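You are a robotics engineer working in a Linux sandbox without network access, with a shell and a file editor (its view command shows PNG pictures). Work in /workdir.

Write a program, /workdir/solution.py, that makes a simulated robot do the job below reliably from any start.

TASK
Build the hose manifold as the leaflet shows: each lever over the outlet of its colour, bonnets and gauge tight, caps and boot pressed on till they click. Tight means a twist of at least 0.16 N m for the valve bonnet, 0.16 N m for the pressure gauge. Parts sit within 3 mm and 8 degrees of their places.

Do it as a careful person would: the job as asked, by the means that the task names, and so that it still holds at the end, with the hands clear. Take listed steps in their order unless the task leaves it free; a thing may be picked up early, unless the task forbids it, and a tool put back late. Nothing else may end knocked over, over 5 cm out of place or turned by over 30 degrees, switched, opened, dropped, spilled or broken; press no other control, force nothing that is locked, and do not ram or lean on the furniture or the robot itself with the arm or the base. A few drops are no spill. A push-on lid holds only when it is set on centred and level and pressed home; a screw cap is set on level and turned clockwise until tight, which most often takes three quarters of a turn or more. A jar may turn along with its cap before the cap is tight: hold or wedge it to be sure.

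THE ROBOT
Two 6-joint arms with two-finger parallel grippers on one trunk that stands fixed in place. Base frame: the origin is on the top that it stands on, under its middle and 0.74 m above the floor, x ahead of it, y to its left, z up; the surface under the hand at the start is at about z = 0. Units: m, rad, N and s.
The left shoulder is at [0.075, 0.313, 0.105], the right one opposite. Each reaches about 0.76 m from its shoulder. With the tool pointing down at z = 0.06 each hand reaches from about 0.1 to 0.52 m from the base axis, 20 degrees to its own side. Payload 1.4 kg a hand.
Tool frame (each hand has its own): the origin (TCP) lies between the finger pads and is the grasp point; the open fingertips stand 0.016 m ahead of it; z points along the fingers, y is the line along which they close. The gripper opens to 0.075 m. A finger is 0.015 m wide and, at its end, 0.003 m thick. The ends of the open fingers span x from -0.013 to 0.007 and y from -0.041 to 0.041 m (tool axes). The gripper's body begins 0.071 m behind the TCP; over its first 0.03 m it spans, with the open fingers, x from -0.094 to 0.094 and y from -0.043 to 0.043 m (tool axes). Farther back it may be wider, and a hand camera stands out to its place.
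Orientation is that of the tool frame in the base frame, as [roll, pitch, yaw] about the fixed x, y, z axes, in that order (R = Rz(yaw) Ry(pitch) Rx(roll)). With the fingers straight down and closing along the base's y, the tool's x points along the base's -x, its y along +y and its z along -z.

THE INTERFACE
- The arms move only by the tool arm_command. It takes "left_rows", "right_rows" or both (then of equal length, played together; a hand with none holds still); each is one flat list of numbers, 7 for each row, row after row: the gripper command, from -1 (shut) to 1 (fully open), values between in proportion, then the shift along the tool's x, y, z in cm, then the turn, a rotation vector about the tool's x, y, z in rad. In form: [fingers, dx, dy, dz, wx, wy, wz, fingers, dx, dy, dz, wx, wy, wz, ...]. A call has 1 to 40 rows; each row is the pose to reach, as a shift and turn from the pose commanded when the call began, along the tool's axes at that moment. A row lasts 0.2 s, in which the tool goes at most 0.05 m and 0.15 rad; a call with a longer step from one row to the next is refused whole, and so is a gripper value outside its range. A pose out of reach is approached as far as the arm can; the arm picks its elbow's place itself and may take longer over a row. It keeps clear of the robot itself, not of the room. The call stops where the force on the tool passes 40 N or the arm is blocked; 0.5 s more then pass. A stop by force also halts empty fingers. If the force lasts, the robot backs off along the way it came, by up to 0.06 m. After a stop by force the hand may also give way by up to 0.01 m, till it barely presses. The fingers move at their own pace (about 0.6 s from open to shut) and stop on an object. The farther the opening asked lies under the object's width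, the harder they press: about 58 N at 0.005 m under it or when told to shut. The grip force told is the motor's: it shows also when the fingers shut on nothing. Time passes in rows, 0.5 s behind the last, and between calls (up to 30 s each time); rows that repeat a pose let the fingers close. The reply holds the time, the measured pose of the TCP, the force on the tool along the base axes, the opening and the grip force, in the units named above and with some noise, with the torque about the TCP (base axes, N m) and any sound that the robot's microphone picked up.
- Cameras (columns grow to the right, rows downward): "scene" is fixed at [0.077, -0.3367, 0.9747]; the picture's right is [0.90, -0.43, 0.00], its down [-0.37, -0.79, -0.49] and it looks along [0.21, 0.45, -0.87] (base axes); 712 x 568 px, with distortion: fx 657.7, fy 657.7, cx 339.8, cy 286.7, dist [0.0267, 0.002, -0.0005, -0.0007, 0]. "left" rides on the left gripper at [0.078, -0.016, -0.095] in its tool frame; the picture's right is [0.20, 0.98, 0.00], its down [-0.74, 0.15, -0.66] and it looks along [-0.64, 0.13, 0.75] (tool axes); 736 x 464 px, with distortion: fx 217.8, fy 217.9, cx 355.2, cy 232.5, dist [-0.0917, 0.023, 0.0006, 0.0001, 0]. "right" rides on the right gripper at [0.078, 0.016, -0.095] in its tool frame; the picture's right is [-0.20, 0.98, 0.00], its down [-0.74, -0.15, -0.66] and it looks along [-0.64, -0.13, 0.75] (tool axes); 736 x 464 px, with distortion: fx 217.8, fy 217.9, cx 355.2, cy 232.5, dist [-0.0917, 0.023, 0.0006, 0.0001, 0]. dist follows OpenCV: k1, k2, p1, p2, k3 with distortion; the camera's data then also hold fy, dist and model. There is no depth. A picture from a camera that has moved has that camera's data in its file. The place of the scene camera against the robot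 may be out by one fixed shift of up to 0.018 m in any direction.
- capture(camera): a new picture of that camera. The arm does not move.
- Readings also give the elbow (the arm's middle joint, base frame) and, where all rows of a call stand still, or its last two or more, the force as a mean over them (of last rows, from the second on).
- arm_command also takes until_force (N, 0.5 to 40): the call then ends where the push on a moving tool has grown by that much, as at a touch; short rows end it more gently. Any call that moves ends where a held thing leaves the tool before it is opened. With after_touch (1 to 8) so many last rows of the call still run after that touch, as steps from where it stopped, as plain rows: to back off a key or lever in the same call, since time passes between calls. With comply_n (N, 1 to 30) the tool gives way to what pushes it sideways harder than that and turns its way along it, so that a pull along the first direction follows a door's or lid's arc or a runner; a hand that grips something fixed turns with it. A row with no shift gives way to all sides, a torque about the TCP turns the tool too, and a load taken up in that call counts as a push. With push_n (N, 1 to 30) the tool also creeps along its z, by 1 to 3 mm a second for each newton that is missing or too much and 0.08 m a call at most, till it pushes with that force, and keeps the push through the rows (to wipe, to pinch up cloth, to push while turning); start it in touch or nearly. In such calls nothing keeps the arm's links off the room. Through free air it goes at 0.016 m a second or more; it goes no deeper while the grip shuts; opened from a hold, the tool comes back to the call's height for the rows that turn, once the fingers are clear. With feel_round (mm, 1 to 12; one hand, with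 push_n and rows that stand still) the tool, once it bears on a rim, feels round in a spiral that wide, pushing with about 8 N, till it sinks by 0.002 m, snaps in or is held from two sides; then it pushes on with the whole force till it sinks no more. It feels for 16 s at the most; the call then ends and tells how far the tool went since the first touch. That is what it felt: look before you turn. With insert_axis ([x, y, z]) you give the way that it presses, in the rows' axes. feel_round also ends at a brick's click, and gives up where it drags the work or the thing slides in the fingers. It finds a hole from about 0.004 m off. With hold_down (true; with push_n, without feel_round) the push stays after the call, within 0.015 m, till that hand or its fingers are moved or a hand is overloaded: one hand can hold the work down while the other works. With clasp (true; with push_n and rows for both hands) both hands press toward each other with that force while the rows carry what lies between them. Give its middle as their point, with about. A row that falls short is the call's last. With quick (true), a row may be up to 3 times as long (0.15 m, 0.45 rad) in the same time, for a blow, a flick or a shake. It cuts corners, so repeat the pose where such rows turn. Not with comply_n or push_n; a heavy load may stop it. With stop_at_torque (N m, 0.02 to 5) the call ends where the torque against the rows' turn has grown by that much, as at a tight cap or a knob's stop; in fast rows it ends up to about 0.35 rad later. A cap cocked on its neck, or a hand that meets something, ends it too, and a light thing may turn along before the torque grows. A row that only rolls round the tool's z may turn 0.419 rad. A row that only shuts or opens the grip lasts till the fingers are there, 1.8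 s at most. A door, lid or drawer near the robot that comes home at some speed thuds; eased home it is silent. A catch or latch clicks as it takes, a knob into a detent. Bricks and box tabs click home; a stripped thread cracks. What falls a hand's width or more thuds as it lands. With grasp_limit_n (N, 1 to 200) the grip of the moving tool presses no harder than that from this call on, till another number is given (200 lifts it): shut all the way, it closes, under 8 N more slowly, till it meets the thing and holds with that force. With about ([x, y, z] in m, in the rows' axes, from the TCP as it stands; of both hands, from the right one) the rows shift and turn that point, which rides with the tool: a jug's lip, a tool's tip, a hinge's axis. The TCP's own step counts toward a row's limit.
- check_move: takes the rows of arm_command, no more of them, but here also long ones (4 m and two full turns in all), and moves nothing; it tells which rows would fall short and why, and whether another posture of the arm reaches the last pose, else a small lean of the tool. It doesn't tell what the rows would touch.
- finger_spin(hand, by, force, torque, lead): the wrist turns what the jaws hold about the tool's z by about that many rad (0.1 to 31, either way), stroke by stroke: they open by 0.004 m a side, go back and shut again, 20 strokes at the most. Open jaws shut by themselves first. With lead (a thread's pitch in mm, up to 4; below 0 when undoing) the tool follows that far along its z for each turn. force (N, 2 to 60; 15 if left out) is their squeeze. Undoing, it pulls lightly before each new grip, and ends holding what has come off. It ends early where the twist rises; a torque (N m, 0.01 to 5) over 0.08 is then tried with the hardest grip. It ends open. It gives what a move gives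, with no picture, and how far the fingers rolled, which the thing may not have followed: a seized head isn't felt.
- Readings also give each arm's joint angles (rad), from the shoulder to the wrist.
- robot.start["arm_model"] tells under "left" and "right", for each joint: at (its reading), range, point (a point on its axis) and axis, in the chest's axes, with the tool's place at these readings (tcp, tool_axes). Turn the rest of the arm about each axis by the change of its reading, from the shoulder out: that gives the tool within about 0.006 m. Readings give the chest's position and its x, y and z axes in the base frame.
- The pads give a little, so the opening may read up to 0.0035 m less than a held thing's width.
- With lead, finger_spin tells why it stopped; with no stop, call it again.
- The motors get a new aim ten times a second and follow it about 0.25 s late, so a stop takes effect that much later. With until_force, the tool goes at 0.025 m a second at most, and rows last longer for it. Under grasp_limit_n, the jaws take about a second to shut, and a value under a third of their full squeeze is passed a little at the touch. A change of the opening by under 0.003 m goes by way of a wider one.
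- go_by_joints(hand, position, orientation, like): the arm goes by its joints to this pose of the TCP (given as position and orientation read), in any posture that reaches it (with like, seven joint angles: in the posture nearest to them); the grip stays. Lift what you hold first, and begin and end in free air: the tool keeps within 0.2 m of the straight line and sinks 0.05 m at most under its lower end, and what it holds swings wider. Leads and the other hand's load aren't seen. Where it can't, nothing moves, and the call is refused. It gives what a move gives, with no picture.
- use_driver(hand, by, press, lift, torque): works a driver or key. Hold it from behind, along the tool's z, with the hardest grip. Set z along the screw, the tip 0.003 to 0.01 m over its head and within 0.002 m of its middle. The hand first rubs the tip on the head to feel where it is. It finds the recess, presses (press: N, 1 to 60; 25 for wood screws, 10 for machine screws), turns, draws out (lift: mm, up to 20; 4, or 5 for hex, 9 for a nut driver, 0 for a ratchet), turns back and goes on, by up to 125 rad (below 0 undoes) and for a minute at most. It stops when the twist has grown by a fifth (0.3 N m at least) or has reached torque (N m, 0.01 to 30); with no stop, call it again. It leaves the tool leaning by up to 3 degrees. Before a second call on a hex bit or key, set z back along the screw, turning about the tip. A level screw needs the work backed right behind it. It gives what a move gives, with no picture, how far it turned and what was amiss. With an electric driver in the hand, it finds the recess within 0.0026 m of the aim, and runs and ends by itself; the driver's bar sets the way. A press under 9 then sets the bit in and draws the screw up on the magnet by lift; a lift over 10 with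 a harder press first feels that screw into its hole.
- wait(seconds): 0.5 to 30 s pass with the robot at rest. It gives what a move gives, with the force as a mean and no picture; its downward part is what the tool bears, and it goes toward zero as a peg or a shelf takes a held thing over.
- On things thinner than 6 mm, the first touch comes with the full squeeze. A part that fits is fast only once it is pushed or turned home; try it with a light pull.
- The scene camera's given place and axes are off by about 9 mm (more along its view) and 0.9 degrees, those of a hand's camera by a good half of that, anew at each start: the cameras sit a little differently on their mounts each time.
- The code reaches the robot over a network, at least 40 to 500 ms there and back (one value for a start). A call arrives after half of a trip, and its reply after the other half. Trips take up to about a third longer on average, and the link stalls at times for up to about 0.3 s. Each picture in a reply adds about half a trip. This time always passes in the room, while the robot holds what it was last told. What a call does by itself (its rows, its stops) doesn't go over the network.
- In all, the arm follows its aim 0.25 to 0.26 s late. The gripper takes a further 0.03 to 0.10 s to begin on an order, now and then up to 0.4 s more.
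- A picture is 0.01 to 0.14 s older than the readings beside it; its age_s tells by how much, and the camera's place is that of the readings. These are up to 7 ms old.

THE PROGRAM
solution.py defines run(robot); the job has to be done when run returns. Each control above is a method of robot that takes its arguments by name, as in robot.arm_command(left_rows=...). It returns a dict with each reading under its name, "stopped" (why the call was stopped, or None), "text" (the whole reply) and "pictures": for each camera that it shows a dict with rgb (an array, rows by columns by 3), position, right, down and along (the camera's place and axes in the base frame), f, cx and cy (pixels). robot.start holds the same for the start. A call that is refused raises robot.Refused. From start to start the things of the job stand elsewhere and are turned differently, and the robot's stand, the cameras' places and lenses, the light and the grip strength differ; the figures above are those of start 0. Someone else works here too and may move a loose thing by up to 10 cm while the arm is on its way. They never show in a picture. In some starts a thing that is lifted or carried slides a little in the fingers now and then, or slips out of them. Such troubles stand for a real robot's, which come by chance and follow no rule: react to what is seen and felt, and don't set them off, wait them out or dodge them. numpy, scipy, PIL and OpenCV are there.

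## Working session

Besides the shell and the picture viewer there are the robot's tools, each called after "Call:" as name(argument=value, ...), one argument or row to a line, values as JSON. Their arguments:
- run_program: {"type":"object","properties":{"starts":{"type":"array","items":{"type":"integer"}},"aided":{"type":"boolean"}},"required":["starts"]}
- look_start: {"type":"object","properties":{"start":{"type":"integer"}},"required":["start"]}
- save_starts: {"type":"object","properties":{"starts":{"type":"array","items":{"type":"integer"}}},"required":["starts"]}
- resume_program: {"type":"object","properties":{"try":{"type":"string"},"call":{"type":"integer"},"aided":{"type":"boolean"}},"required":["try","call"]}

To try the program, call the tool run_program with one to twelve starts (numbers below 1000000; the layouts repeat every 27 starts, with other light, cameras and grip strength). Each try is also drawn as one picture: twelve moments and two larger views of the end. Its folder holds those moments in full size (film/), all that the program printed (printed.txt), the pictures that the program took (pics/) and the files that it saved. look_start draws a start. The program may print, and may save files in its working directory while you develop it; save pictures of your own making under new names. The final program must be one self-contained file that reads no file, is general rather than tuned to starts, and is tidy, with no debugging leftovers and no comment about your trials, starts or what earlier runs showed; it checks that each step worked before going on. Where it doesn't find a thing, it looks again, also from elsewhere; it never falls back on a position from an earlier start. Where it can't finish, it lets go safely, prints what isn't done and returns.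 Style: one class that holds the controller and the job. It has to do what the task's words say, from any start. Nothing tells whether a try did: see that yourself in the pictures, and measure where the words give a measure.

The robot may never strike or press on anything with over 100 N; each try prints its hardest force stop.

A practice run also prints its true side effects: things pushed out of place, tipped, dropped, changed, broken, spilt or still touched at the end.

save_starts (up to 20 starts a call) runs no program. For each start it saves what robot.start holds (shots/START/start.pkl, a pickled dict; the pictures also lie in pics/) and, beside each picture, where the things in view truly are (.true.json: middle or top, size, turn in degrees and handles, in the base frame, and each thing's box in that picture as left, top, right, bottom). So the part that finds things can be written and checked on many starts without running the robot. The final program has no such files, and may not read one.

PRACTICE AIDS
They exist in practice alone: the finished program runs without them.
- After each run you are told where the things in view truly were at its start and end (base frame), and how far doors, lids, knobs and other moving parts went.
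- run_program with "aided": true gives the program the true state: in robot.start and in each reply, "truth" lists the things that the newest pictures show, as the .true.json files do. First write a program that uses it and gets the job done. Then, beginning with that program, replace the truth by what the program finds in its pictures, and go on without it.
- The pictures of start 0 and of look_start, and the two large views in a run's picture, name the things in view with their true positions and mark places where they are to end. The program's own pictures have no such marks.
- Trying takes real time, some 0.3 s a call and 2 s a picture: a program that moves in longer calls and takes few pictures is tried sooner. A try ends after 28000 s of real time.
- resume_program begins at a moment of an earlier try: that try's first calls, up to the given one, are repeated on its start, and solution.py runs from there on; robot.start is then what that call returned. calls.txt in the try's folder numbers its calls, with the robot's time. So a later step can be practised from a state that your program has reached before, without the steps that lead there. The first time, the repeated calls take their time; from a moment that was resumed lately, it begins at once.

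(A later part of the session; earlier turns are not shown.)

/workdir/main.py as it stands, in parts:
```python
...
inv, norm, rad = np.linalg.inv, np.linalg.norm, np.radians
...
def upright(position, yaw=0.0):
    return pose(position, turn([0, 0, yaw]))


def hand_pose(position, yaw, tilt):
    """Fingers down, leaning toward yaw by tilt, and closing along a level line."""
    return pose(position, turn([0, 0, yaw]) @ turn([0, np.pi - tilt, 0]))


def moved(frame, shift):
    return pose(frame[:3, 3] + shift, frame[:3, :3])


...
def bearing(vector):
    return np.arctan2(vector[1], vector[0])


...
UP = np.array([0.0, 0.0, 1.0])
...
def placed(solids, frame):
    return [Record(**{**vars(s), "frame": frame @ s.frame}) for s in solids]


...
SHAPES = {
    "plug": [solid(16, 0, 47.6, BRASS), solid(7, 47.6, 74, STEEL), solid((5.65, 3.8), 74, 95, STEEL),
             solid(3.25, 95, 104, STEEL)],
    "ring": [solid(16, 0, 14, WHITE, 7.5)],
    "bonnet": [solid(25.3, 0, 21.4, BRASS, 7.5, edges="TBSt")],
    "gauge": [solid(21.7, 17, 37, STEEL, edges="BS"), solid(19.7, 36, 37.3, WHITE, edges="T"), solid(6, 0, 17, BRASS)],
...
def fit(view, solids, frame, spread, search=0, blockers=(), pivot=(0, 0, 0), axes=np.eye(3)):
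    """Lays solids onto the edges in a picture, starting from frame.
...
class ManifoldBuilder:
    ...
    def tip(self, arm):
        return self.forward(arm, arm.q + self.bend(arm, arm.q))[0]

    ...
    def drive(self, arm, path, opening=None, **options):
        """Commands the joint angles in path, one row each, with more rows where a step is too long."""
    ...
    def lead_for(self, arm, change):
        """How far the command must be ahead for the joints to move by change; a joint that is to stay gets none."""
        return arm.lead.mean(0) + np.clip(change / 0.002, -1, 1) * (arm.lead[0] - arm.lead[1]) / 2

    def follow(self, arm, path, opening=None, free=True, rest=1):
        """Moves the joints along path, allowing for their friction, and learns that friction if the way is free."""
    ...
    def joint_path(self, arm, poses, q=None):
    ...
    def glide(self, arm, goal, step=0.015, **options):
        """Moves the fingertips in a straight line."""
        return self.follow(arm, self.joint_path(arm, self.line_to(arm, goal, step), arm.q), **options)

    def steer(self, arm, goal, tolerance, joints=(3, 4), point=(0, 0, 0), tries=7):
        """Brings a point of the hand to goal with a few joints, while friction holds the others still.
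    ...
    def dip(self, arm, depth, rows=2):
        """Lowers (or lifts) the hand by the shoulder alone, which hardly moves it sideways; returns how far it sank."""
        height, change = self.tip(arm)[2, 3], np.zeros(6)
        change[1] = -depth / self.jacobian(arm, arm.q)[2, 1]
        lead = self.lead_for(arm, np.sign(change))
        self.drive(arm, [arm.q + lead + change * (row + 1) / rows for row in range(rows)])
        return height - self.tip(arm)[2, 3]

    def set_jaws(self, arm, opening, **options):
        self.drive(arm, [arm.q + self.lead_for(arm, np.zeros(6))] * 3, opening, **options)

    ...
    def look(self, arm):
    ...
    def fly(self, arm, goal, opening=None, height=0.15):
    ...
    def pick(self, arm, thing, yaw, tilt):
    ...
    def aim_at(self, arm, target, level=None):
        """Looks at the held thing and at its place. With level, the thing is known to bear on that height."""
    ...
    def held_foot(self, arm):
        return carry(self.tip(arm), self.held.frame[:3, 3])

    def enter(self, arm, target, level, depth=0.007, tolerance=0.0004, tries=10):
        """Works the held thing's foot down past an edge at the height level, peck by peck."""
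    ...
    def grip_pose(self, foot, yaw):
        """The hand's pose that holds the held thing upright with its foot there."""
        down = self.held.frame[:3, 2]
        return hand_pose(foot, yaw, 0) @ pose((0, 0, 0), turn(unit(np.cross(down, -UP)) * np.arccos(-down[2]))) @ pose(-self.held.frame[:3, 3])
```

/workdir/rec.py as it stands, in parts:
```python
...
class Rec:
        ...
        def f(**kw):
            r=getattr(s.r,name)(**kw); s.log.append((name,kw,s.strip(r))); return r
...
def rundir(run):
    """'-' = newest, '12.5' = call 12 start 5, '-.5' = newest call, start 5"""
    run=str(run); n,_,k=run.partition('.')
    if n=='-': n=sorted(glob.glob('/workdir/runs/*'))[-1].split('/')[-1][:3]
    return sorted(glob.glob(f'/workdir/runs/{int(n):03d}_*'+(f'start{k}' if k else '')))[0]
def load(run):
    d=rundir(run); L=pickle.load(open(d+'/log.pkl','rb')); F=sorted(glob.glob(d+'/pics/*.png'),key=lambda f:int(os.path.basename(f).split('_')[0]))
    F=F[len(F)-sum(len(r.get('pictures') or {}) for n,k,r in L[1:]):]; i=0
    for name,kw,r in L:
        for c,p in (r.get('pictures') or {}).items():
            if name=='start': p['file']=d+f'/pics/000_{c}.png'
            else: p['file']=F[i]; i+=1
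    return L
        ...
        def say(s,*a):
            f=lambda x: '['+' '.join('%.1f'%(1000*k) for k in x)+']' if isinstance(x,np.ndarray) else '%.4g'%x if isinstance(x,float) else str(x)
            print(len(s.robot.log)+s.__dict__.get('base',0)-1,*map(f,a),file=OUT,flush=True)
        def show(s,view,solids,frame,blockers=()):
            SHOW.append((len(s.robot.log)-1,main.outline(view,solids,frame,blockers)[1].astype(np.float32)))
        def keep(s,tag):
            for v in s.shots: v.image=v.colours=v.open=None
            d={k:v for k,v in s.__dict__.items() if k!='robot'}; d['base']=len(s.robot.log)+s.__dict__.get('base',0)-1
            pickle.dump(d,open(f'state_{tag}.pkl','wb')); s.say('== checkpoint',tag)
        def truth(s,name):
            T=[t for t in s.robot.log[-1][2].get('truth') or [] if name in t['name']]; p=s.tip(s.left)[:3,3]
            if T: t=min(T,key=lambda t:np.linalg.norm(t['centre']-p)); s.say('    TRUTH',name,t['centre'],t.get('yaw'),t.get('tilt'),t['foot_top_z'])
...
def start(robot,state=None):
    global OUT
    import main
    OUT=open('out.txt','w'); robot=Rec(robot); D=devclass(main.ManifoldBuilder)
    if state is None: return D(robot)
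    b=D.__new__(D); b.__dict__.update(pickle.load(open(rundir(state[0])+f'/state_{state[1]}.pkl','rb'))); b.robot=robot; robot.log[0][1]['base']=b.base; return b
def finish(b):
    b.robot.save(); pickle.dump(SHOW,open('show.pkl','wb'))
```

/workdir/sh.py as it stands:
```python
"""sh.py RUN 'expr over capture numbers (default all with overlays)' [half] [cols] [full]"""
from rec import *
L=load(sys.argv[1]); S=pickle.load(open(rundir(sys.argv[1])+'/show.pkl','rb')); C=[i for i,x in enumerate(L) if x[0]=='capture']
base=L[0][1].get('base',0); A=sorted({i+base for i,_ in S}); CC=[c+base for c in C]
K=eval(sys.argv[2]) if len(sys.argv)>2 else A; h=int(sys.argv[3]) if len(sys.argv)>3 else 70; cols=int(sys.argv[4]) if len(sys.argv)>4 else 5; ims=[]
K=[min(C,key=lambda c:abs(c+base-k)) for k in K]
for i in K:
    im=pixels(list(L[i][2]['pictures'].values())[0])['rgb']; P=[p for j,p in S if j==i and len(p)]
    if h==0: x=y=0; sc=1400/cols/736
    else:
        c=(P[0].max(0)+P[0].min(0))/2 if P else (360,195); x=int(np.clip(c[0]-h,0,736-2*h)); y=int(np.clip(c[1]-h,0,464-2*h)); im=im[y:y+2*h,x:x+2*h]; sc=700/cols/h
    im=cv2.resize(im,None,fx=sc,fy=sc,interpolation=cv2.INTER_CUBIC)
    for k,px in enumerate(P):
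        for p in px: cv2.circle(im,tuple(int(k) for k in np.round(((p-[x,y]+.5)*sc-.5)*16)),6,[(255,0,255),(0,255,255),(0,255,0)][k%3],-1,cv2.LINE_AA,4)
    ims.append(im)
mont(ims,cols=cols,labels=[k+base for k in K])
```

Call:
resume_program(
  try="016_start0",
  call=82,
  aided=true,
)

```text
start 0: the program ran to its end; ended at 182 s after 59 calls; force stops 0; side effects: none; picture: runs/017_start0/film.png
truly, at the start (base frame, m): manifold body middle [0.476, 0.174, 0.04], turned -87.0 degrees; valve plug middle [0.176, 0.573, 0.052], turned 69.0 degrees; gland ring middle [0.437, 0.579, 0.007], turned 124.0 degrees; spacer collar middle [0.436, -0.189, 0.005], turned -149.0 degrees; valve lever middle [0.222, -0.122, 0.008], turned -69.0 degrees; valve plug middle [0.251, 0.652, 0.052], turned -1.0 degrees; gland ring middle [0.318, 0.483, 0.007], turned 70.0 degrees; spacer collar middle [0.248, -0.268, 0.005], turned -165.0 degrees; valve lever middle [0.521, -0.196, 0.008], turned 142.0 degrees; valve plug middle [0.598, 0.52, 0.052], turned -126.0 degrees; gland ring middle [0.548, 0.399, 0.007], turned 88.0 degrees; spacer collar middle [0.222, -0.209, 0.005], turned 43.0 degrees; valve lever middle [0.358, -0.106, 0.008], turned 10.0 degrees; valve bonnet middle [0.24, 0.378, 0.011], turned 92.0 degrees; stem cap middle [0.226, 0.185, 0.007], turned -16.0 degrees; valve bonnet middle [0.474, 0.449, 0.011], turned 129.0 degrees
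truly, at the end (base frame, m): manifold body middle [0.476, 0.174, 0.04], turned -87.0 degrees; valve plug middle [0.441, 0.267, 0.068], turned -4.0 degrees; gland ring middle [0.437, 0.579, 0.007], turned 124.0 degrees; spacer collar middle [0.436, -0.189, 0.005], turned -149.0 degrees; valve lever middle [0.222, -0.122, 0.008], turned -69.0 degrees; valve plug middle [0.251, 0.652, 0.052], turned -1.0 degrees; gland ring middle [0.442, 0.267, 0.071], turned 29.0 degrees; spacer collar middle [0.248, -0.268, 0.005], turned -165.0 degrees; valve lever middle [0.521, -0.196, 0.008], turned 142.0 degrees; valve plug middle [0.598, 0.52, 0.052], turned -126.0 degrees; gland ring middle [0.548, 0.399, 0.007], turned 88.0 degrees; spacer collar middle [0.222, -0.209, 0.005], turned 43.0 degrees; valve lever middle [0.358, -0.106, 0.008], turned 10.0 degrees; valve bonnet middle [0.24, 0.378, 0.011], turned 92.0 degrees; stem cap middle [0.226, 0.185, 0.007], turned -16.0 degrees; valve bonnet middle [0.474, 0.449, 0.011], turned 129.0 degrees
```

```bash
cd /workdir; cat runs/017*/out.txt; python sh.py - 'A[:10]' 80 5
```

```text
88 press [440.9 257.2 124.9] [-2.1 24.0 -7.3 1.6 -1.5 1.0] [-3.0, 0.0, 0.4]
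88    sound: [] None
89 press [440.9 257.2 122.3] [-1.6 36.5 -5.5 0.1 -1.6 -0.6] [-5.6, 1.0, 2.7]
89    sound: [] None
90 press [441.1 256.7 122.2] [-2.3 39.9 -0.5 -3.3 -0.0 0.6] [-8.0, 1.3, 0.9]
90    sound: [] None
91 press [443.3 256.6 122.1] [-1.2 57.8 12.4 -7.8 -1.0 0.7] [-7.1, 0.0, 6.9]
91    sound: [] None
92 press [443.7 256.7 121.3] [-0.9 77.9 20.2 -22.1 -1.1 -0.8] [-8.5, 1.8, 10.3]
92    sound: [] None
94     TRUTH plug [0.441, 0.267, 0.068] -4 0 [0.016, 0.12]
96   pick look True [316.3 473.8 0.0] tip miss [-1.0 1.8 2.7]
96     local [0.9 0.1 0.0] depth z -0.001008
98   pick look True [316.5 473.8 0.0] tip miss [-1.8 -0.4 -3.2]
98     local [0.5 -1.0 -0.0] depth z -0.001682
103   at grasp [0.8 0.4 0.4]
105   width 0.0307 [2.6 0.0 5.9]
106     held 0.64 [1.3 0.7 6.3] axis [13.8 6.1]
106     TRUTH ring [0.318, 0.483, 0.038] 70 0 [0.031, 0.046]
108     held 0.62 [1.3 0.8 6.3] axis [17.3 1.5]
108     target 0.63 [436.5 256.6 0.0] [0.0 -0.0] miss [-1.0 0.5 129.0]
108     TRUTH ring [0.439, 0.267, 0.136] 29 1 [0.129, 0.144]
110     held 0.71 [1.3 0.9 6.3] axis [11.7 -7.2]
110     target 0.67 [436.9 256.9 0.0] [0.0 0.0] miss [-1.4 0.8 115.4]
113    hover [-0.0 -0.0 4.2] calls 3
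114    peck 0 [0.0 0.2 -3.4] lag [-1.1 30.2 -6.2 0.4 -2.0 0.8]
115     held 0.70 [1.3 0.8 6.3] axis [28.3 -2.9]
115     depth fix 3.5
115     target 0.69 [436.1 258.1 -0.0] [0.0 -0.0] miss [-3.1 -1.3 110.5]
119    hover [-0.1 -0.2 6.8] calls 3
120    peck 1 [-0.2 -0.5 -8.7] lag [-2.7 14.7 -5.3 -1.1 -2.6 -0.5]
120 entered True
121     held 0.54 [4.4 -0.2 2.6] axis [60.1 -10.0]
121     target 0.63 [436.3 258.0 -0.0] [0.0 -0.0] miss [-0.7 -0.6 101.7]
121     TRUTH ring [0.443, 0.267, 0.107] 29 0 [0.1, 0.114]
123     held 0.62 [4.4 -0.9 2.7] axis [16.2 1.8]
123     target 0.67 [436.8 258.3 -0.0] [0.0 -0.0] miss [-2.2 -0.9 92.6]
134    hover [-0.9 -0.4 3.0] calls 7
135    peck 0 [-2.0 -0.8 -6.2] lag [-1.5 23.8 -8.1 -1.0 1.5 0.6]
135 entered True
136     held 0.60 [4.0 -0.7 2.4] axis [21.7 -2.5]
136     target 0.47 [436.1 257.6 0.0] [0.0 -0.0] miss [-1.1 0.3 84.3]
136     TRUTH ring [0.442, 0.268, 0.089] 29 2 [0.081, 0.097]
136 == checkpoint ringon
138     held 0.63 [4.7 -1.1 2.9] axis [6.9 -1.7]
138     target 0.44 [436.9 257.6 0.0] [0.0 -0.0] miss [-3.2 -0.4 72.5]
138     TRUTH ring [0.441, 0.268, 0.078] 29 3 [0.07, 0.086]
141     TRUTH ring [0.442, 0.267, 0.071] 29 0 [0.064, 0.078]
141 == checkpoint ring
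```

View /workdir/v/a.png

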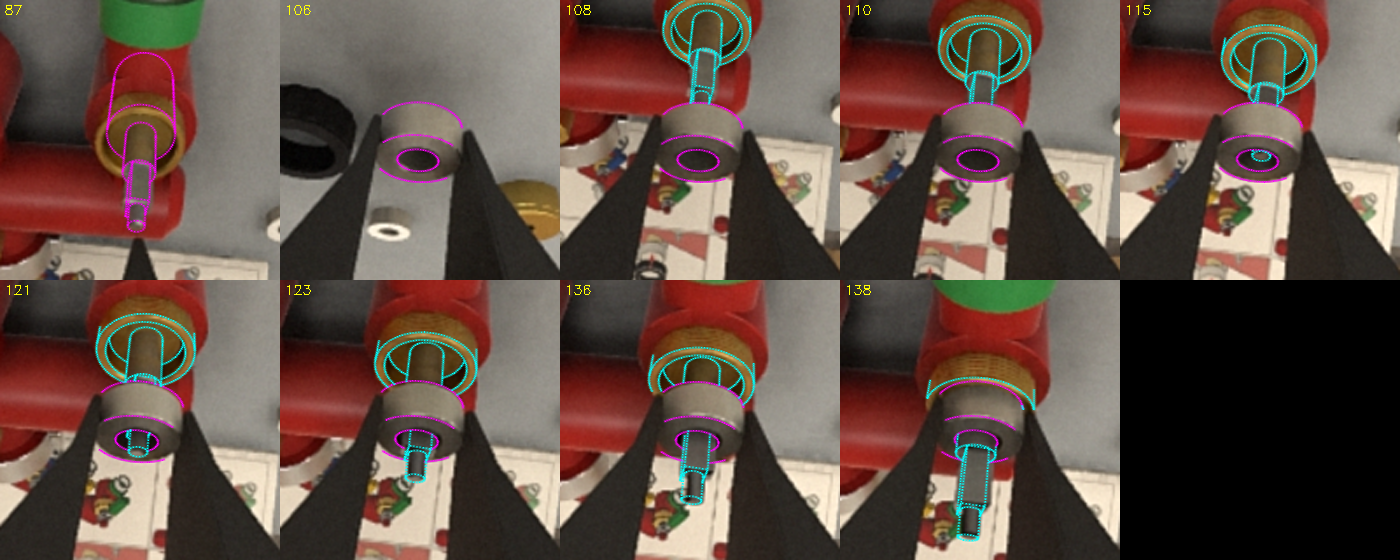

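```bash
cd /workdir; cat > solution.py <<'E'
import sys; sys.path.insert(0,'/workdir')
from main import *
import rec
def run(robot):
    b=rec.start(robot,('17','ring')); a=b.left
    try:
        seats=sorted([t for t in b.things if t.kind=='seat'],key=lambda t:-t.middle[1])
        az=lambda p:bearing(p-a.base); T=rad(16)
        S=seats[0].frame[:3,3]
        th=min([t for t in b.things if t.kind=='bonnet'],key=lambda t:norm(t.middle-a.base))
        b.pick(a,th,az(th.middle),T); b.truth('bonnet')
        b.fly(a,b.grip_pose(S+UP*0.13,az(S)))
        t=Record(solids=SHAPES['seat']+placed(SHAPES['plug'],upright(UP*0.016,rad(-4)))+placed(SHAPES['ring'],upright(UP*0.064)),frame=seats[0].frame,play=(0,0,0),pivot=(0,0,0.072))
        b.aim_at(a,t); b.truth('bonnet')
        for lev in np.arange(0.112,0.06,-0.007):
            b.glide(a,b.grip_pose(t.frame[:3,3]+UP*lev,az(S)),0.005,free=False); b.say('lev',lev,b.held_foot(a),a.aim-a.q)
            b.steer(a,t.frame[:3,3],0.0006,point=b.held.frame[:3,3],tries=3)
            b.aim_at(a,t); b.truth('bonnet')
        b.keep('bonneton')
        b.set_jaws(a,0.065); b.look(a); b.truth('bonnet'); b.t=t; b.keep('bonnet')
    finally: rec.finish(b)
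E
```

```text
(no output)
```

Call:
resume_program(
  try="017_start0",
  call=141,
  aided=true,
)

```text
start 0: the program ran to its end; ended at 227 s after 42 calls; force stops 0; side effects: none; picture: runs/018_start0/film.png
truly, at the start (base frame, m): manifold body middle [0.476, 0.174, 0.04], turned -87.0 degrees; valve plug middle [0.176, 0.573, 0.052], turned 69.0 degrees; gland ring middle [0.437, 0.579, 0.007], turned 124.0 degrees; spacer collar middle [0.436, -0.189, 0.005], turned -149.0 degrees; valve lever middle [0.222, -0.122, 0.008], turned -69.0 degrees; valve plug middle [0.251, 0.652, 0.052], turned -1.0 degrees; gland ring middle [0.318, 0.483, 0.007], turned 70.0 degrees; spacer collar middle [0.248, -0.268, 0.005], turned -165.0 degrees; valve lever middle [0.521, -0.196, 0.008], turned 142.0 degrees; valve plug middle [0.598, 0.52, 0.052], turned -126.0 degrees; gland ring middle [0.548, 0.399, 0.007], turned 88.0 degrees; spacer collar middle [0.222, -0.209, 0.005], turned 43.0 degrees; valve lever middle [0.358, -0.106, 0.008], turned 10.0 degrees; valve bonnet middle [0.24, 0.378, 0.011], turned 92.0 degrees; stem cap middle [0.226, 0.185, 0.007], turned -16.0 degrees; valve bonnet middle [0.474, 0.449, 0.011], turned 129.0 degrees
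truly, at the end (base frame, m): manifold body middle [0.476, 0.174, 0.04], turned -87.0 degrees; valve plug middle [0.441, 0.267, 0.068], turned -4.0 degrees; gland ring middle [0.437, 0.579, 0.007], turned 124.0 degrees; spacer collar middle [0.436, -0.189, 0.005], turned -149.0 degrees; valve lever middle [0.222, -0.122, 0.008], turned -69.0 degrees; spacer collar middle [0.248, -0.268, 0.005], turned -165.0 degrees; valve lever middle [0.521, -0.196, 0.008], turned 142.0 degrees; valve plug middle [0.598, 0.52, 0.052], turned -126.0 degrees; gland ring middle [0.548, 0.399, 0.007], turned 88.0 degrees; spacer collar middle [0.222, -0.209, 0.005], turned 43.0 degrees; valve lever middle [0.358, -0.106, 0.008], turned 10.0 degrees; valve bonnet middle [0.441, 0.267, 0.079], turned 63.0 degrees; stem cap middle [0.226, 0.185, 0.007], turned -16.0 degrees; valve bonnet middle [0.474, 0.449, 0.011], turned 129.0 degrees; stem cap middle [0.194, 0.034, 0.007], turned -19.0 degrees; valve bonnet middle [0.344, 0.61, 0.011], turned 46.0 degrees
```

```bash
cd /workdir; cat runs/018*/out.txt; python sh.py - 'A[:10]' 80 5
```

```text
143   pick look True [237.1 370.4 0.0] tip miss [0.2 -1.7 0.9]
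143     local [0.1 0.2 -0.0] depth z -0.0006378
146   pick look True [237.1 370.4 0.0] tip miss [-1.9 -2.1 15.7]
146     local [0.2 0.6 -0.0] depth z -0.0001984
150   at grasp [-0.2 0.2 0.6]
152   width 0.0512 [0.9 0.0 8.5]
153     held 0.78 [0.2 0.4 8.3] axis [-3.0 -2.1]
153     TRUTH bonnet [0.236, 0.378, 0.04] 92 0 [0.029, 0.051]
155     held 0.71 [0.1 0.5 8.2] axis [-0.6 -13.1]
155     target 0.58 [437.4 256.7 0.0] [0.0 -0.0] miss [7.8 -2.5 131.1]
155     TRUTH bonnet [0.448, 0.264, 0.142] 63 1 [0.131, 0.154]
156 lev 0.112 [438.2 256.9 105.4] [-9.1 -34.3 15.7 -13.1 -15.7 -0.1]
158     held 0.78 [0.2 0.6 8.2] axis [31.2 -1.2]
158     target 0.60 [437.1 257.6 0.0] [0.0 -0.0] miss [0.5 -1.0 105.0]
158     TRUTH bonnet [0.441, 0.266, 0.116] 63 1 [0.104, 0.127]
159 lev 0.105 [436.7 257.9 97.4] [-5.4 -36.3 14.6 -16.4 9.5 3.1]
160     held 0.78 [0.2 0.5 8.2] axis [21.6 0.5]
160     target 0.56 [437.6 258.7 0.0] [0.0 -0.0] miss [-0.2 -1.0 97.9]
160     TRUTH bonnet [0.44, 0.266, 0.108] 63 1 [0.097, 0.12]
161 lev 0.098 [437.7 258.8 90.5] [-7.2 -37.2 16.2 -15.3 6.5 -9.8]
162     held 0.76 [0.1 0.5 8.2] axis [21.0 -1.4]
162     target 0.63 [437.3 258.7 0.0] [0.0 -0.0] miss [0.9 -0.3 90.3]
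162     TRUTH bonnet [0.441, 0.267, 0.101] 63 0 [0.089, 0.112]
163 lev 0.091 [437.3 258.2 82.4] [-3.2 -32.6 5.2 -4.7 5.0 -0.8]
164     held 0.67 [0.1 0.5 8.2] axis [13.2 -0.1]
164     target 0.53 [437.7 257.2 0.0] [0.0 -0.0] miss [0.0 0.6 82.6]
164     TRUTH bonnet [0.441, 0.267, 0.093] 63 1 [0.082, 0.104]
165 lev 0.084 [438.4 256.3 79.8] [3.0 -27.5 15.7 -12.1 9.6 9.0]
169     held 0.71 [0.1 0.5 8.2] axis [18.0 -1.9]
169     target 0.51 [436.7 256.9 0.0] [0.0 0.0] miss [-0.5 0.8 79.0]
169     TRUTH bonnet [0.439, 0.267, 0.09] 63 0 [0.079, 0.101]
170 lev 0.077 [436.7 256.4 73.2] [2.9 -31.4 22.6 -20.8 -1.1 -1.0]
171     held 0.74 [0.1 0.6 8.2] axis [11.1 -5.1]
171     target 0.40 [436.8 255.7 0.0] [0.0 0.0] miss [0.4 -0.5 73.1]
171     TRUTH bonnet [0.44, 0.267, 0.084] 63 1 [0.072, 0.095]
172 lev 0.07 [438.2 258.3 68.1] [-5.7 -28.0 25.4 -19.3 -15.4 -8.4]
176     held 0.83 [0.2 0.6 8.3] axis [-8.3 10.9]
176     target 0.48 [436.8 256.8 0.0] [0.0 0.0] miss [1.0 1.0 67.9]
176     TRUTH bonnet [0.441, 0.267, 0.079] 63 0 [0.068, 0.09]
177 lev 0.063 [437.6 256.6 67.4] [6.6 18.6 19.2 -18.0 15.0 12.2]
181     held 0.82 [0.2 0.5 8.3] axis [-10.6 13.5]
181     target 0.48 [436.9 256.6 0.0] [0.0 0.0] miss [1.1 1.0 67.8]
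181     TRUTH bonnet [0.441, 0.267, 0.079] 63 0 [0.068, 0.09]
181 == checkpoint bonneton
183     TRUTH bonnet [0.441, 0.267, 0.079] 63 0 [0.068, 0.09]
183 == checkpoint bonnet
```

View /workdir/v/a.png

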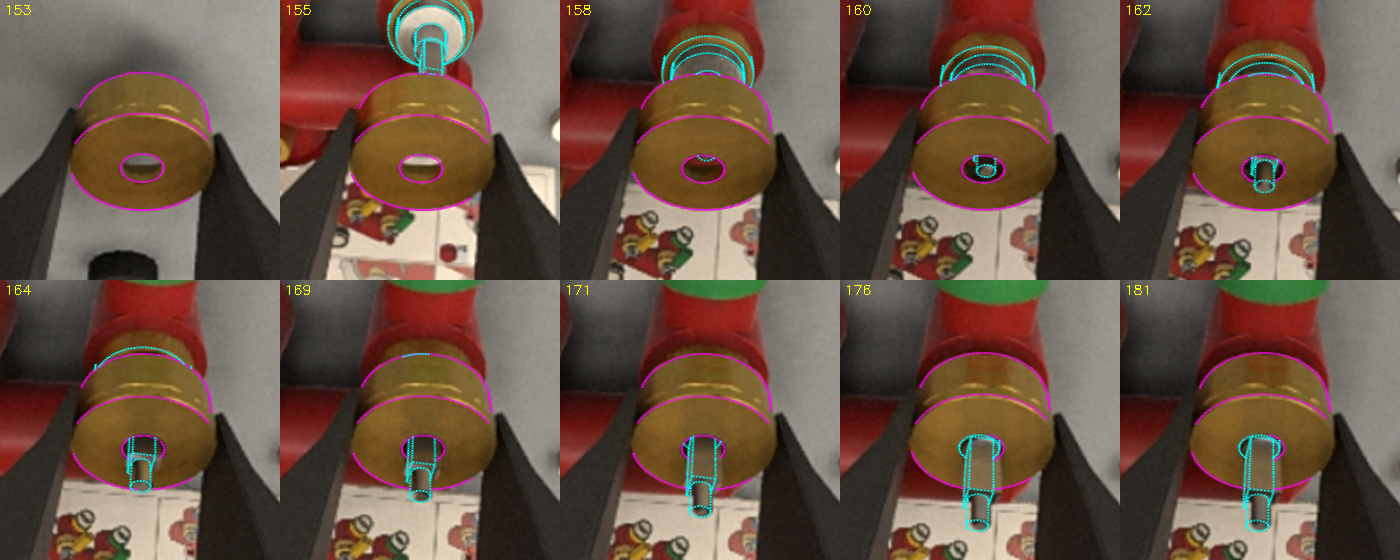

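```bash
cd /workdir; cat > solution.py <<'E'
import sys; sys.path.insert(0,'/workdir')
from main import *
import rec
def run(robot):
    b=rec.start(robot,('18','bonnet')); a=b.left
    try:
        az=lambda p:bearing(p-a.base); T=rad(16); S=b.t.frame[:3,3]; z=0.075; done=0
        P=lambda y:hand_pose(S+UP*z,az(S)+rad(y),T)
        for stroke in range(8):
            b.follow(a,b.joint_path(a,[P(y) for y in np.linspace(-45*(stroke>0),45,14)],a.q),0.066,rest=2)
            b.set_jaws(a,0); b.look(a); b.say('stroke',stroke,a.width,b.tip(a)[:3,3]); b.truth('bonnet'); out=[]
            for y in np.arange(40,-46,-5):
                b.follow(a,b.joint_path(a,[P(y)],a.q),free=False,rest=0)
                out.append('%d/%.2f'%(1000*(a.aim-a.q)[5],b.reply['left_torque'][2]))
                s=[l for l in b.reply['text'].split('\n') if 'sound' in l or 'heard' in l]
                if s: out.append(str(s))
                if abs((a.aim-a.q)[5])>0.12: done=1; break
            b.say(' '.join(out)); b.look(a); b.truth('bonnet'); b.say(b.tip(a)[:3,3],a.aim-a.q)
            b.set_jaws(a,0.066)
            if done: break
        b.look(a); b.truth('bonnet'); b.keep('tight')
    finally: rec.finish(b)
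E
```

```text
(no output)
```

Call:
resume_program(
  try="018_start0",
  call=183,
  aided=true,
)

```text
start 0: the program ran to its end; ended at 420 s after 185 calls; force stops 0; side effects: none; picture: runs/019_start0/film.png
truly, at the start (base frame, m): manifold body middle [0.476, 0.174, 0.04], turned -87.0 degrees; valve plug middle [0.176, 0.573, 0.052], turned 69.0 degrees; gland ring middle [0.437, 0.579, 0.007], turned 124.0 degrees; spacer collar middle [0.436, -0.189, 0.005], turned -149.0 degrees; valve lever middle [0.222, -0.122, 0.008], turned -69.0 degrees; valve plug middle [0.251, 0.652, 0.052], turned -1.0 degrees; gland ring middle [0.318, 0.483, 0.007], turned 70.0 degrees; spacer collar middle [0.248, -0.268, 0.005], turned -165.0 degrees; valve lever middle [0.521, -0.196, 0.008], turned 142.0 degrees; valve plug middle [0.598, 0.52, 0.052], turned -126.0 degrees; gland ring middle [0.548, 0.399, 0.007], turned 88.0 degrees; spacer collar middle [0.222, -0.209, 0.005], turned 43.0 degrees; valve lever middle [0.358, -0.106, 0.008], turned 10.0 degrees; valve bonnet middle [0.24, 0.378, 0.011], turned 92.0 degrees; stem cap middle [0.226, 0.185, 0.007], turned -16.0 degrees; valve bonnet middle [0.474, 0.449, 0.011], turned 129.0 degrees
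truly, at the end (base frame, m): manifold body middle [0.476, 0.174, 0.04], turned -87.0 degrees; valve plug middle [0.441, 0.267, 0.068], turned -4.0 degrees; gland ring middle [0.437, 0.579, 0.007], turned 124.0 degrees; spacer collar middle [0.436, -0.189, 0.005], turned -149.0 degrees; valve lever middle [0.222, -0.122, 0.008], turned -69.0 degrees; spacer collar middle [0.248, -0.268, 0.005], turned -165.0 degrees; valve lever middle [0.521, -0.196, 0.008], turned 142.0 degrees; valve plug middle [0.598, 0.52, 0.052], turned -126.0 degrees; gland ring middle [0.548, 0.399, 0.007], turned 88.0 degrees; spacer collar middle [0.222, -0.209, 0.005], turned 43.0 degrees; valve lever middle [0.358, -0.106, 0.008], turned 10.0 degrees; valve bonnet middle [0.441, 0.267, 0.075], turned 73.0 degrees; stem cap middle [0.226, 0.185, 0.007], turned -16.0 degrees; valve bonnet middle [0.474, 0.449, 0.011], turned 129.0 degrees; stem cap middle [0.194, 0.034, 0.007], turned -19.0 degrees; valve bonnet middle [0.344, 0.61, 0.011], turned 46.0 degrees
```

```bash
cd /workdir; cat runs/019*/out.txt
```

```text
186 stroke 0 0.0515 [436.5 256.3 77.4]
186     TRUTH bonnet [0.441, 0.267, 0.079] 63 0 [0.068, 0.09]
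204 -39/0.09 -35/0.13 -31/0.07 -32/0.14 -37/0.14 -35/0.12 -36/0.13 -35/0.12 -33/0.10 -36/0.14 -41/0.12 -41/0.16 -43/0.12 -46/0.15 -41/0.14 -44/0.13 -46/0.17 -41/0.13
205     TRUTH bonnet [0.441, 0.267, 0.078] -25 0 [0.067, 0.089]
205 [437.2 255.8 76.2] [0.2 11.4 -15.3 11.7 -8.9 -31.0]
209 stroke 1 0.0512 [437.4 256.5 78.3]
209     TRUTH bonnet [0.441, 0.267, 0.078] -25 0 [0.067, 0.089]
227 -31/0.13 -36/0.11 -33/0.15 -40/0.10 -38/0.12 -40/0.11 -38/0.13 -37/0.12 -31/0.15 -40/0.12 -42/0.12 -45/0.14 -44/0.14 -43/0.13 -45/0.13 -47/0.18 -38/0.14 -45/0.12
228     TRUTH bonnet [0.441, 0.267, 0.078] -114 0 [0.067, 0.089]
228 [437.8 255.4 78.0] [0.9 18.7 -19.1 17.6 -4.9 -34.1]
232 stroke 2 0.0512 [436.8 257.0 77.9]
232     TRUTH bonnet [0.441, 0.267, 0.078] -114 0 [0.067, 0.089]
250 -38/0.14 -36/0.13 -37/0.10 -33/0.11 -34/0.16 -35/0.13 -39/0.11 -40/0.12 -41/0.12 -36/0.13 -40/0.14 -37/0.12 -37/0.12 -33/0.13 -36/0.14 -27/0.15 -42/0.13 -33/0.07
251     TRUTH bonnet [0.441, 0.267, 0.077] 158 0 [0.066, 0.088]
251 [437.3 255.8 76.9] [5.0 14.6 -17.3 12.9 -8.0 -22.8]
255 stroke 3 0.0509 [437.5 258.0 77.9]
255     TRUTH bonnet [0.441, 0.267, 0.077] 157 0 [0.066, 0.088]
273 -40/0.15 -39/0.10 -41/0.12 -36/0.12 -36/0.08 -37/0.11 -37/0.14 -36/0.13 -33/0.10 -35/0.12 -41/0.15 -32/0.11 -40/0.16 -44/0.17 -39/0.12 -43/0.14 -43/0.17 -40/0.11
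274     TRUTH bonnet [0.441, 0.267, 0.077] 69 0 [0.066, 0.088]
274 [438.0 254.9 77.5] [3.9 20.9 -22.3 22.1 -1.7 -29.9]
278 stroke 4 0.0509 [437.2 256.8 77.2]
278     TRUTH bonnet [0.441, 0.267, 0.077] 69 0 [0.066, 0.088]
296 -38/0.11 -32/0.10 -33/0.12 -34/0.12 -37/0.09 -32/0.07 -36/0.12 -36/0.09 -37/0.13 -35/0.12 -36/0.12 -39/0.12 -40/0.14 -41/0.09 -38/0.13 -38/0.11 -37/0.10 -24/0.08
297     TRUTH bonnet [0.441, 0.267, 0.076] -19 0 [0.065, 0.087]
297 [437.6 255.2 76.0] [6.9 8.5 -10.0 7.6 -8.7 -22.1]
301 stroke 5 0.0506 [435.9 255.8 77.3]
301     TRUTH bonnet [0.441, 0.267, 0.076] -20 0 [0.065, 0.087]
319 -30/0.11 -38/0.09 -36/0.10 -39/0.13 -23/0.10 -32/0.08 -17/0.13 -33/0.11 -33/0.10 -36/0.13 -38/0.13 -29/0.15 -32/0.15 -34/0.11 -31/0.11 -32/0.13 -39/0.13 -36/0.17
320     TRUTH bonnet [0.441, 0.267, 0.076] -108 0 [0.065, 0.087]
320 [436.8 256.3 76.2] [9.6 14.0 -14.9 8.5 -9.2 -23.2]
324 stroke 6 0.0506 [436.4 256.1 76.5]
324     TRUTH bonnet [0.441, 0.267, 0.076] -108 0 [0.065, 0.087]
342 -39/0.10 -33/0.10 -34/0.12 -31/0.10 -38/0.13 -27/0.14 -34/0.14 -36/0.14 -36/0.10 -38/0.09 -41/0.15 -43/0.18 -42/0.16 -43/0.12 -42/0.13 -39/0.16 -34/0.16 -34/0.16
343     TRUTH bonnet [0.441, 0.267, 0.075] 163 0 [0.064, 0.086]
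343 [437.0 255.8 75.5] [6.1 11.8 -15.4 9.0 -8.8 -20.3]
347 stroke 7 0.0506 [436.8 256.8 76.8]
347     TRUTH bonnet [0.441, 0.267, 0.075] 162 0 [0.064, 0.086]
365 -43/0.13 -35/0.09 -36/0.11 -35/0.10 -40/0.14 -38/0.09 -36/0.11 -35/0.10 -40/0.12 -41/0.13 -40/0.16 -41/0.14 -41/0.14 -40/0.12 -38/0.16 -39/0.11 -31/0.16 -33/0.14
366     TRUTH bonnet [0.441, 0.267, 0.075] 74 0 [0.064, 0.086]
366 [437.6 255.2 75.6] [9.4 17.9 -22.3 19.1 -5.7 -25.4]
368     TRUTH bonnet [0.441, 0.267, 0.075] 73 0 [0.064, 0.086]
368 == checkpoint tight
```

```bash
cd /workdir; sed -i "s/('18','bonnet')/('19','tight')/; s/np.linspace(-45\*(stroke>0),45,14)/np.linspace(-45,45,14)/; s/>0.12: done=1/>0.16: done=1/; s/out.append('%d\/%.2f'%(1000\*(a.aim-a.q)\[5\],b.reply\['left_torque'\]\[2\]))/out.append('%d\/%.2f'%(1000*(a.aim-a.q)[5],b.reply['left_torque'][2]))/" solution.py
```

```text
(no output)
```

Call:
resume_program(
  try="019_start0",
  call=368,
  aided=true,
)

```text
start 0: the program ran to its end; ended at 583 s after 151 calls; force stops 0; side effects: none; picture: runs/020_start0/film.png
truly, at the start (base frame, m): manifold body middle [0.476, 0.174, 0.04], turned -87.0 degrees; valve plug middle [0.176, 0.573, 0.052], turned 69.0 degrees; gland ring middle [0.437, 0.579, 0.007], turned 124.0 degrees; spacer collar middle [0.436, -0.189, 0.005], turned -149.0 degrees; valve lever middle [0.222, -0.122, 0.008], turned -69.0 degrees; valve plug middle [0.251, 0.652, 0.052], turned -1.0 degrees; gland ring middle [0.318, 0.483, 0.007], turned 70.0 degrees; spacer collar middle [0.248, -0.268, 0.005], turned -165.0 degrees; valve lever middle [0.521, -0.196, 0.008], turned 142.0 degrees; valve plug middle [0.598, 0.52, 0.052], turned -126.0 degrees; gland ring middle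 [0.548, 0.399, 0.007], turned 88.0 degrees; spacer collar middle [0.222, -0.209, 0.005], turned 43.0 degrees; valve lever middle [0.358, -0.106, 0.008], turned 10.0 degrees; valve bonnet middle [0.24, 0.378, 0.011], turned 92.0 degrees; stem cap middle [0.226, 0.185, 0.007], turned -16.0 degrees; valve bonnet middle [0.474, 0.449, 0.011], turned 129.0 degrees
truly, at the end (base frame, m): manifold body middle [0.476, 0.174, 0.04], turned -87.0 degrees; valve plug middle [0.441, 0.267, 0.068], turned -4.0 degrees; gland ring middle [0.437, 0.579, 0.007], turned 124.0 degrees; spacer collar middle [0.436, -0.189, 0.005], turned -149.0 degrees; valve lever middle [0.222, -0.122, 0.008], turned -69.0 degrees; valve plug middle [0.251, 0.652, 0.052], turned -1.0 degrees; spacer collar middle [0.248, -0.268, 0.005], turned -165.0 degrees; valve lever middle [0.521, -0.196, 0.008], turned 142.0 degrees; valve plug middle [0.598, 0.52, 0.052], turned -126.0 degrees; gland ring middle [0.548, 0.399, 0.007], turned 88.0 degrees; spacer collar middle [0.222, -0.209, 0.005], turned 43.0 degrees; valve lever middle [0.358, -0.106, 0.008], turned 10.0 degrees; valve bonnet middle [0.441, 0.267, 0.073], turned 63.0 degrees; stem cap middle [0.226, 0.185, 0.007], turned -16.0 degrees; valve bonnet middle [0.474, 0.449, 0.011], turned 129.0 degrees; stem cap middle [0.194, 0.034, 0.007], turned -19.0 degrees
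```

```bash
cd /workdir; cat runs/020*/out.txt
```

```text
371 stroke 0 0.0502 [436.7 256.9 77.1]
371     TRUTH bonnet [0.441, 0.267, 0.075] 73 0 [0.064, 0.086]
389 -33/0.15 -31/0.12 -42/0.09 -35/0.10 -38/0.14 -37/0.14 -40/0.15 -36/0.13 -40/0.13 -43/0.12 -39/0.14 -41/0.14 -40/0.14 -35/0.15 -39/0.13 -42/0.15 -35/0.15 -37/0.13
390     TRUTH bonnet [0.441, 0.267, 0.074] -16 0 [0.063, 0.085]
390 [437.2 255.6 76.1] [6.2 18.5 -20.8 16.0 -6.4 -28.6]
394 stroke 1 0.0502 [436.2 256.1 76.4]
394     TRUTH bonnet [0.441, 0.267, 0.074] -16 0 [0.063, 0.085]
412 -37/0.11 -33/0.12 -35/0.12 -34/0.13 -33/0.15 -41/0.16 -36/0.10 -39/0.11 -32/0.12 -35/0.15 -42/0.09 -42/0.14 -43/0.09 -42/0.13 -40/0.16 -40/0.14 -42/0.15 -37/0.12
413     TRUTH bonnet [0.441, 0.267, 0.074] -105 0 [0.063, 0.085]
413 [436.8 256.2 75.6] [4.8 16.3 -19.2 12.7 -11.5 -28.2]
417 stroke 2 0.0502 [436.3 256.3 76.7]
417     TRUTH bonnet [0.441, 0.267, 0.074] -105 0 [0.063, 0.085]
435 -45/0.12 -42/0.12 -39/0.13 -43/0.10 -38/0.13 -37/0.12 -28/0.11 -36/0.14 -30/0.13 -38/0.16 -41/0.11 -41/0.17 -41/0.14 -44/0.16 -45/0.15 -48/0.19 -36/0.12 -37/0.13
436     TRUTH bonnet [0.441, 0.267, 0.073] 165 0 [0.062, 0.084]
436 [437.1 257.0 75.8] [-0.8 20.8 -25.0 18.8 -10.3 -24.8]
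440 stroke 3 0.0506 [436.6 256.6 76.4]
440     TRUTH bonnet [0.441, 0.267, 0.073] 165 0 [0.062, 0.084]
458 -34/0.11 -39/0.12 -38/0.10 -37/0.15 -35/0.13 -34/0.16 -33/0.11 -34/0.12 -37/0.11 -36/0.18 -39/0.10 -40/0.13 -42/0.17 -44/0.16 -33/0.14 -50/0.20 -41/0.24 -51/0.31
459     TRUTH bonnet [0.441, 0.267, 0.073] 76 0 [0.062, 0.084]
459 [437.3 255.6 75.8] [8.3 15.1 -15.8 12.3 -9.2 -37.6]
463 stroke 4 0.0506 [436.9 256.7 75.8]
463     TRUTH bonnet [0.441, 0.267, 0.073] 76 0 [0.062, 0.084]
482 -56/0.31 -60/0.42 -62/0.42 -133/1.28 -140/1.27 -111/0.56 -111/0.99 -110/0.88 -48/0.45 -77/0.53 -45/0.31 -73/0.61 -1/0.01 -32/0.18 -36/0.19 -40/0.15 -36/0.12 -39/0.14
483     TRUTH bonnet [0.441, 0.267, 0.073] 70 0 [0.062, 0.084]
483 [414.7 274.5 78.1] [12.2 27.6 -22.3 -104.0 -91.4 -31.3]
487 stroke 5 0.0509 [437.1 256.6 76.9]
487     TRUTH bonnet [0.441, 0.267, 0.073] 67 0 [0.062, 0.084]
506 -63/0.38 -74/0.46 -103/0.88 -147/1.31 -159/1.30 -108/0.59 -111/0.94 -99/0.01 -58/0.47 -34/-0.07 -42/0.26 -76/0.58 -1/-0.01 -24/0.10 -37/0.06 -39/0.17 -36/0.14 -34/0.09
507     TRUTH bonnet [0.441, 0.267, 0.073] 65 0 [0.062, 0.084]
507 [415.0 274.1 78.3] [14.7 25.5 -17.8 -108.2 -82.5 -22.9]
511 stroke 6 0.0509 [437.2 256.3 76.7]
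511     TRUTH bonnet [0.441, 0.267, 0.073] 63 0 [0.062, 0.084]
516 -91/0.83 -92/0.44 -106/0.85 -135/1.34 -164/1.35
517     TRUTH bonnet [0.441, 0.267, 0.073] 63 0 [0.062, 0.084]
517 [435.2 256.1 75.9] [-2.5 21.2 9.3 -26.6 -24.6 -143.3]
519     TRUTH bonnet [0.441, 0.267, 0.073] 63 0 [0.062, 0.084]
519 == checkpoint tight
```

```bash
cd /workdir; python - <<'E'
from rec import *
import collections
L=pickle.load(open(rundir(20)+'/log.pkl','rb'))
print(collections.Counter(l.split(':')[0] for x in L for l in x[2]['text'].split('\n')))
E
cat > solution.py <<'E'
import sys; sys.path.insert(0,'/workdir')
from main import *
import rec
def run(robot):
    b=rec.start(robot,('20','tight')); a=b.left
    try:
        az=lambda p:bearing(p-a.base); T=rad(22)
        b.glide(a,moved(b.tip(a),UP*0.06))
        port=[t for t in b.things if t.kind=='port'][0]; S=port.frame[:3,3]
        th=[t for t in b.things if t.kind=='gauge'][0]
        b.pick(a,th,az(th.middle),T)
        b.fly(a,b.grip_pose(S+UP*0.09,az(S)))
        t=Record(solids=SHAPES['port'],frame=port.frame,play=(0,0,0),pivot=(0,0,0.079))
        ok=b.enter(a,t,0.0794); b.say(ok)
        b.dip(a,0.005); b.say(b.held_foot(a),a.aim-a.q); b.aim_at(a,t); b.t=t; b.keep('gaugein')
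        S=t.frame[:3,3]; z=b.tip(a)[2,3]; C=b.tip(a)[:3,3]-UP*0.002
        P=lambda y:hand_pose(C,az(S)+rad(y),T)
        y0=0
        for stroke in range(18):
            path=b.joint_path(a,[P(y) for y in np.arange(y0,-36,-4)],a.q)
            aims=[q+b.lead_for(a,q-p) for p,q in zip([a.q]+path,path)]
            ok=b.drive(a,aims,stop_at_torque=0.25)
            b.say('stroke',stroke,ok,b.reply['stopped'],b.reply['left_torque'][2],b.tip(a)[:3,3],'yaw %.0f'%np.degrees(bearing(-b.tip(a)[:3,0])-az(S)))
            if not ok: break
            b.set_jaws(a,0.058)
            if stroke%3==0:
                v=b.look(a); f,sc=fit(v,SHAPES['gauge'],upright(S+UP*0.072),[0.002,0.002,0.004,.02,.02,0],5); b.say('  gauge',f[:3,3],f[:2,2],sc); b.show(v,SHAPES['gauge'],f)
            b.follow(a,b.joint_path(a,[P(y) for y in np.linspace(-35,35,11)],a.q),rest=2); b.set_jaws(a,0); y0=33
        b.keep('gaugestop')
    finally: rec.finish(b)
E
```

```text
Counter({'time': 136, 'left_position': 136, 'left_orientation': 136, 'left_wrist_force': 136, 'left_torque': 136, 'left_width': 136, 'left_gripper_force': 136, 'left_joint angles': 136, 'left_elbow': 136, 'right_position': 136, 'right_orientation': 136, 'right_wrist_force': 136, 'right_torque': 136, 'right_width': 136, 'right_gripper_force': 136, 'right_joint angles': 136, 'right_elbow': 136, 'chest position': 136, 'chest axes': 136, "left joints allow a turn about the tool's z of": 134, 'left_mean force': 21, 'right_mean force': 21, 'taken': 16, 'stopped in row 1 (left hand)': 2})
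```

Call:
resume_program(
  try="020_start0",
  call=519,
)

```text
start 0: the program ran to its end; ended at 714 s after 116 calls; force stops 0; side effects: wt gauge is still touched; picture: runs/021_start0/film.png
truly, at the start (base frame, m): manifold body middle [0.476, 0.174, 0.04], turned -87.0 degrees; valve plug middle [0.176, 0.573, 0.052], turned 69.0 degrees; gland ring middle [0.437, 0.579, 0.007], turned 124.0 degrees; spacer collar middle [0.436, -0.189, 0.005], turned -149.0 degrees; valve lever middle [0.222, -0.122, 0.008], turned -69.0 degrees; valve plug middle [0.251, 0.652, 0.052], turned -1.0 degrees; gland ring middle [0.318, 0.483, 0.007], turned 70.0 degrees; spacer collar middle [0.248, -0.268, 0.005], turned -165.0 degrees; valve lever middle [0.521, -0.196, 0.008], turned 142.0 degrees; valve plug middle [0.598, 0.52, 0.052], turned -126.0 degrees; gland ring middle [0.548, 0.399, 0.007], turned 88.0 degrees; spacer collar middle [0.222, -0.209, 0.005], turned 43.0 degrees; valve lever middle [0.358, -0.106, 0.008], turned 10.0 degrees; valve bonnet middle [0.24, 0.378, 0.011], turned 92.0 degrees; stem cap middle [0.226, 0.185, 0.007], turned -16.0 degrees; valve bonnet middle [0.474, 0.449, 0.011], turned 129.0 degrees
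truly, at the end (base frame, m): manifold body middle [0.476, 0.174, 0.04], turned -87.0 degrees; valve plug middle [0.441, 0.267, 0.068], turned -4.0 degrees; spacer collar middle [0.436, -0.189, 0.005], turned -149.0 degrees; valve lever middle [0.222, -0.122, 0.008], turned -69.0 degrees; valve plug middle [0.251, 0.652, 0.052], turned -1.0 degrees; spacer collar middle [0.248, -0.268, 0.005], turned -165.0 degrees; valve lever middle [0.521, -0.196, 0.008], turned 142.0 degrees; valve plug middle [0.598, 0.52, 0.052], turned -126.0 degrees; gland ring middle [0.548, 0.399, 0.007], turned 88.0 degrees; spacer collar middle [0.222, -0.209, 0.005], turned 43.0 degrees; valve lever middle [0.358, -0.106, 0.008], turned 10.0 degrees; valve bonnet middle [0.441, 0.267, 0.073], turned 63.0 degrees; stem cap middle [0.226, 0.185, 0.007], turned -16.0 degrees; valve bonnet middle [0.474, 0.449, 0.011], turned 129.0 degrees; stem cap middle [0.194, 0.034, 0.007], turned -19.0 degrees; stem cap middle [0.373, -0.3, 0.007], turned 26.0 degrees
```

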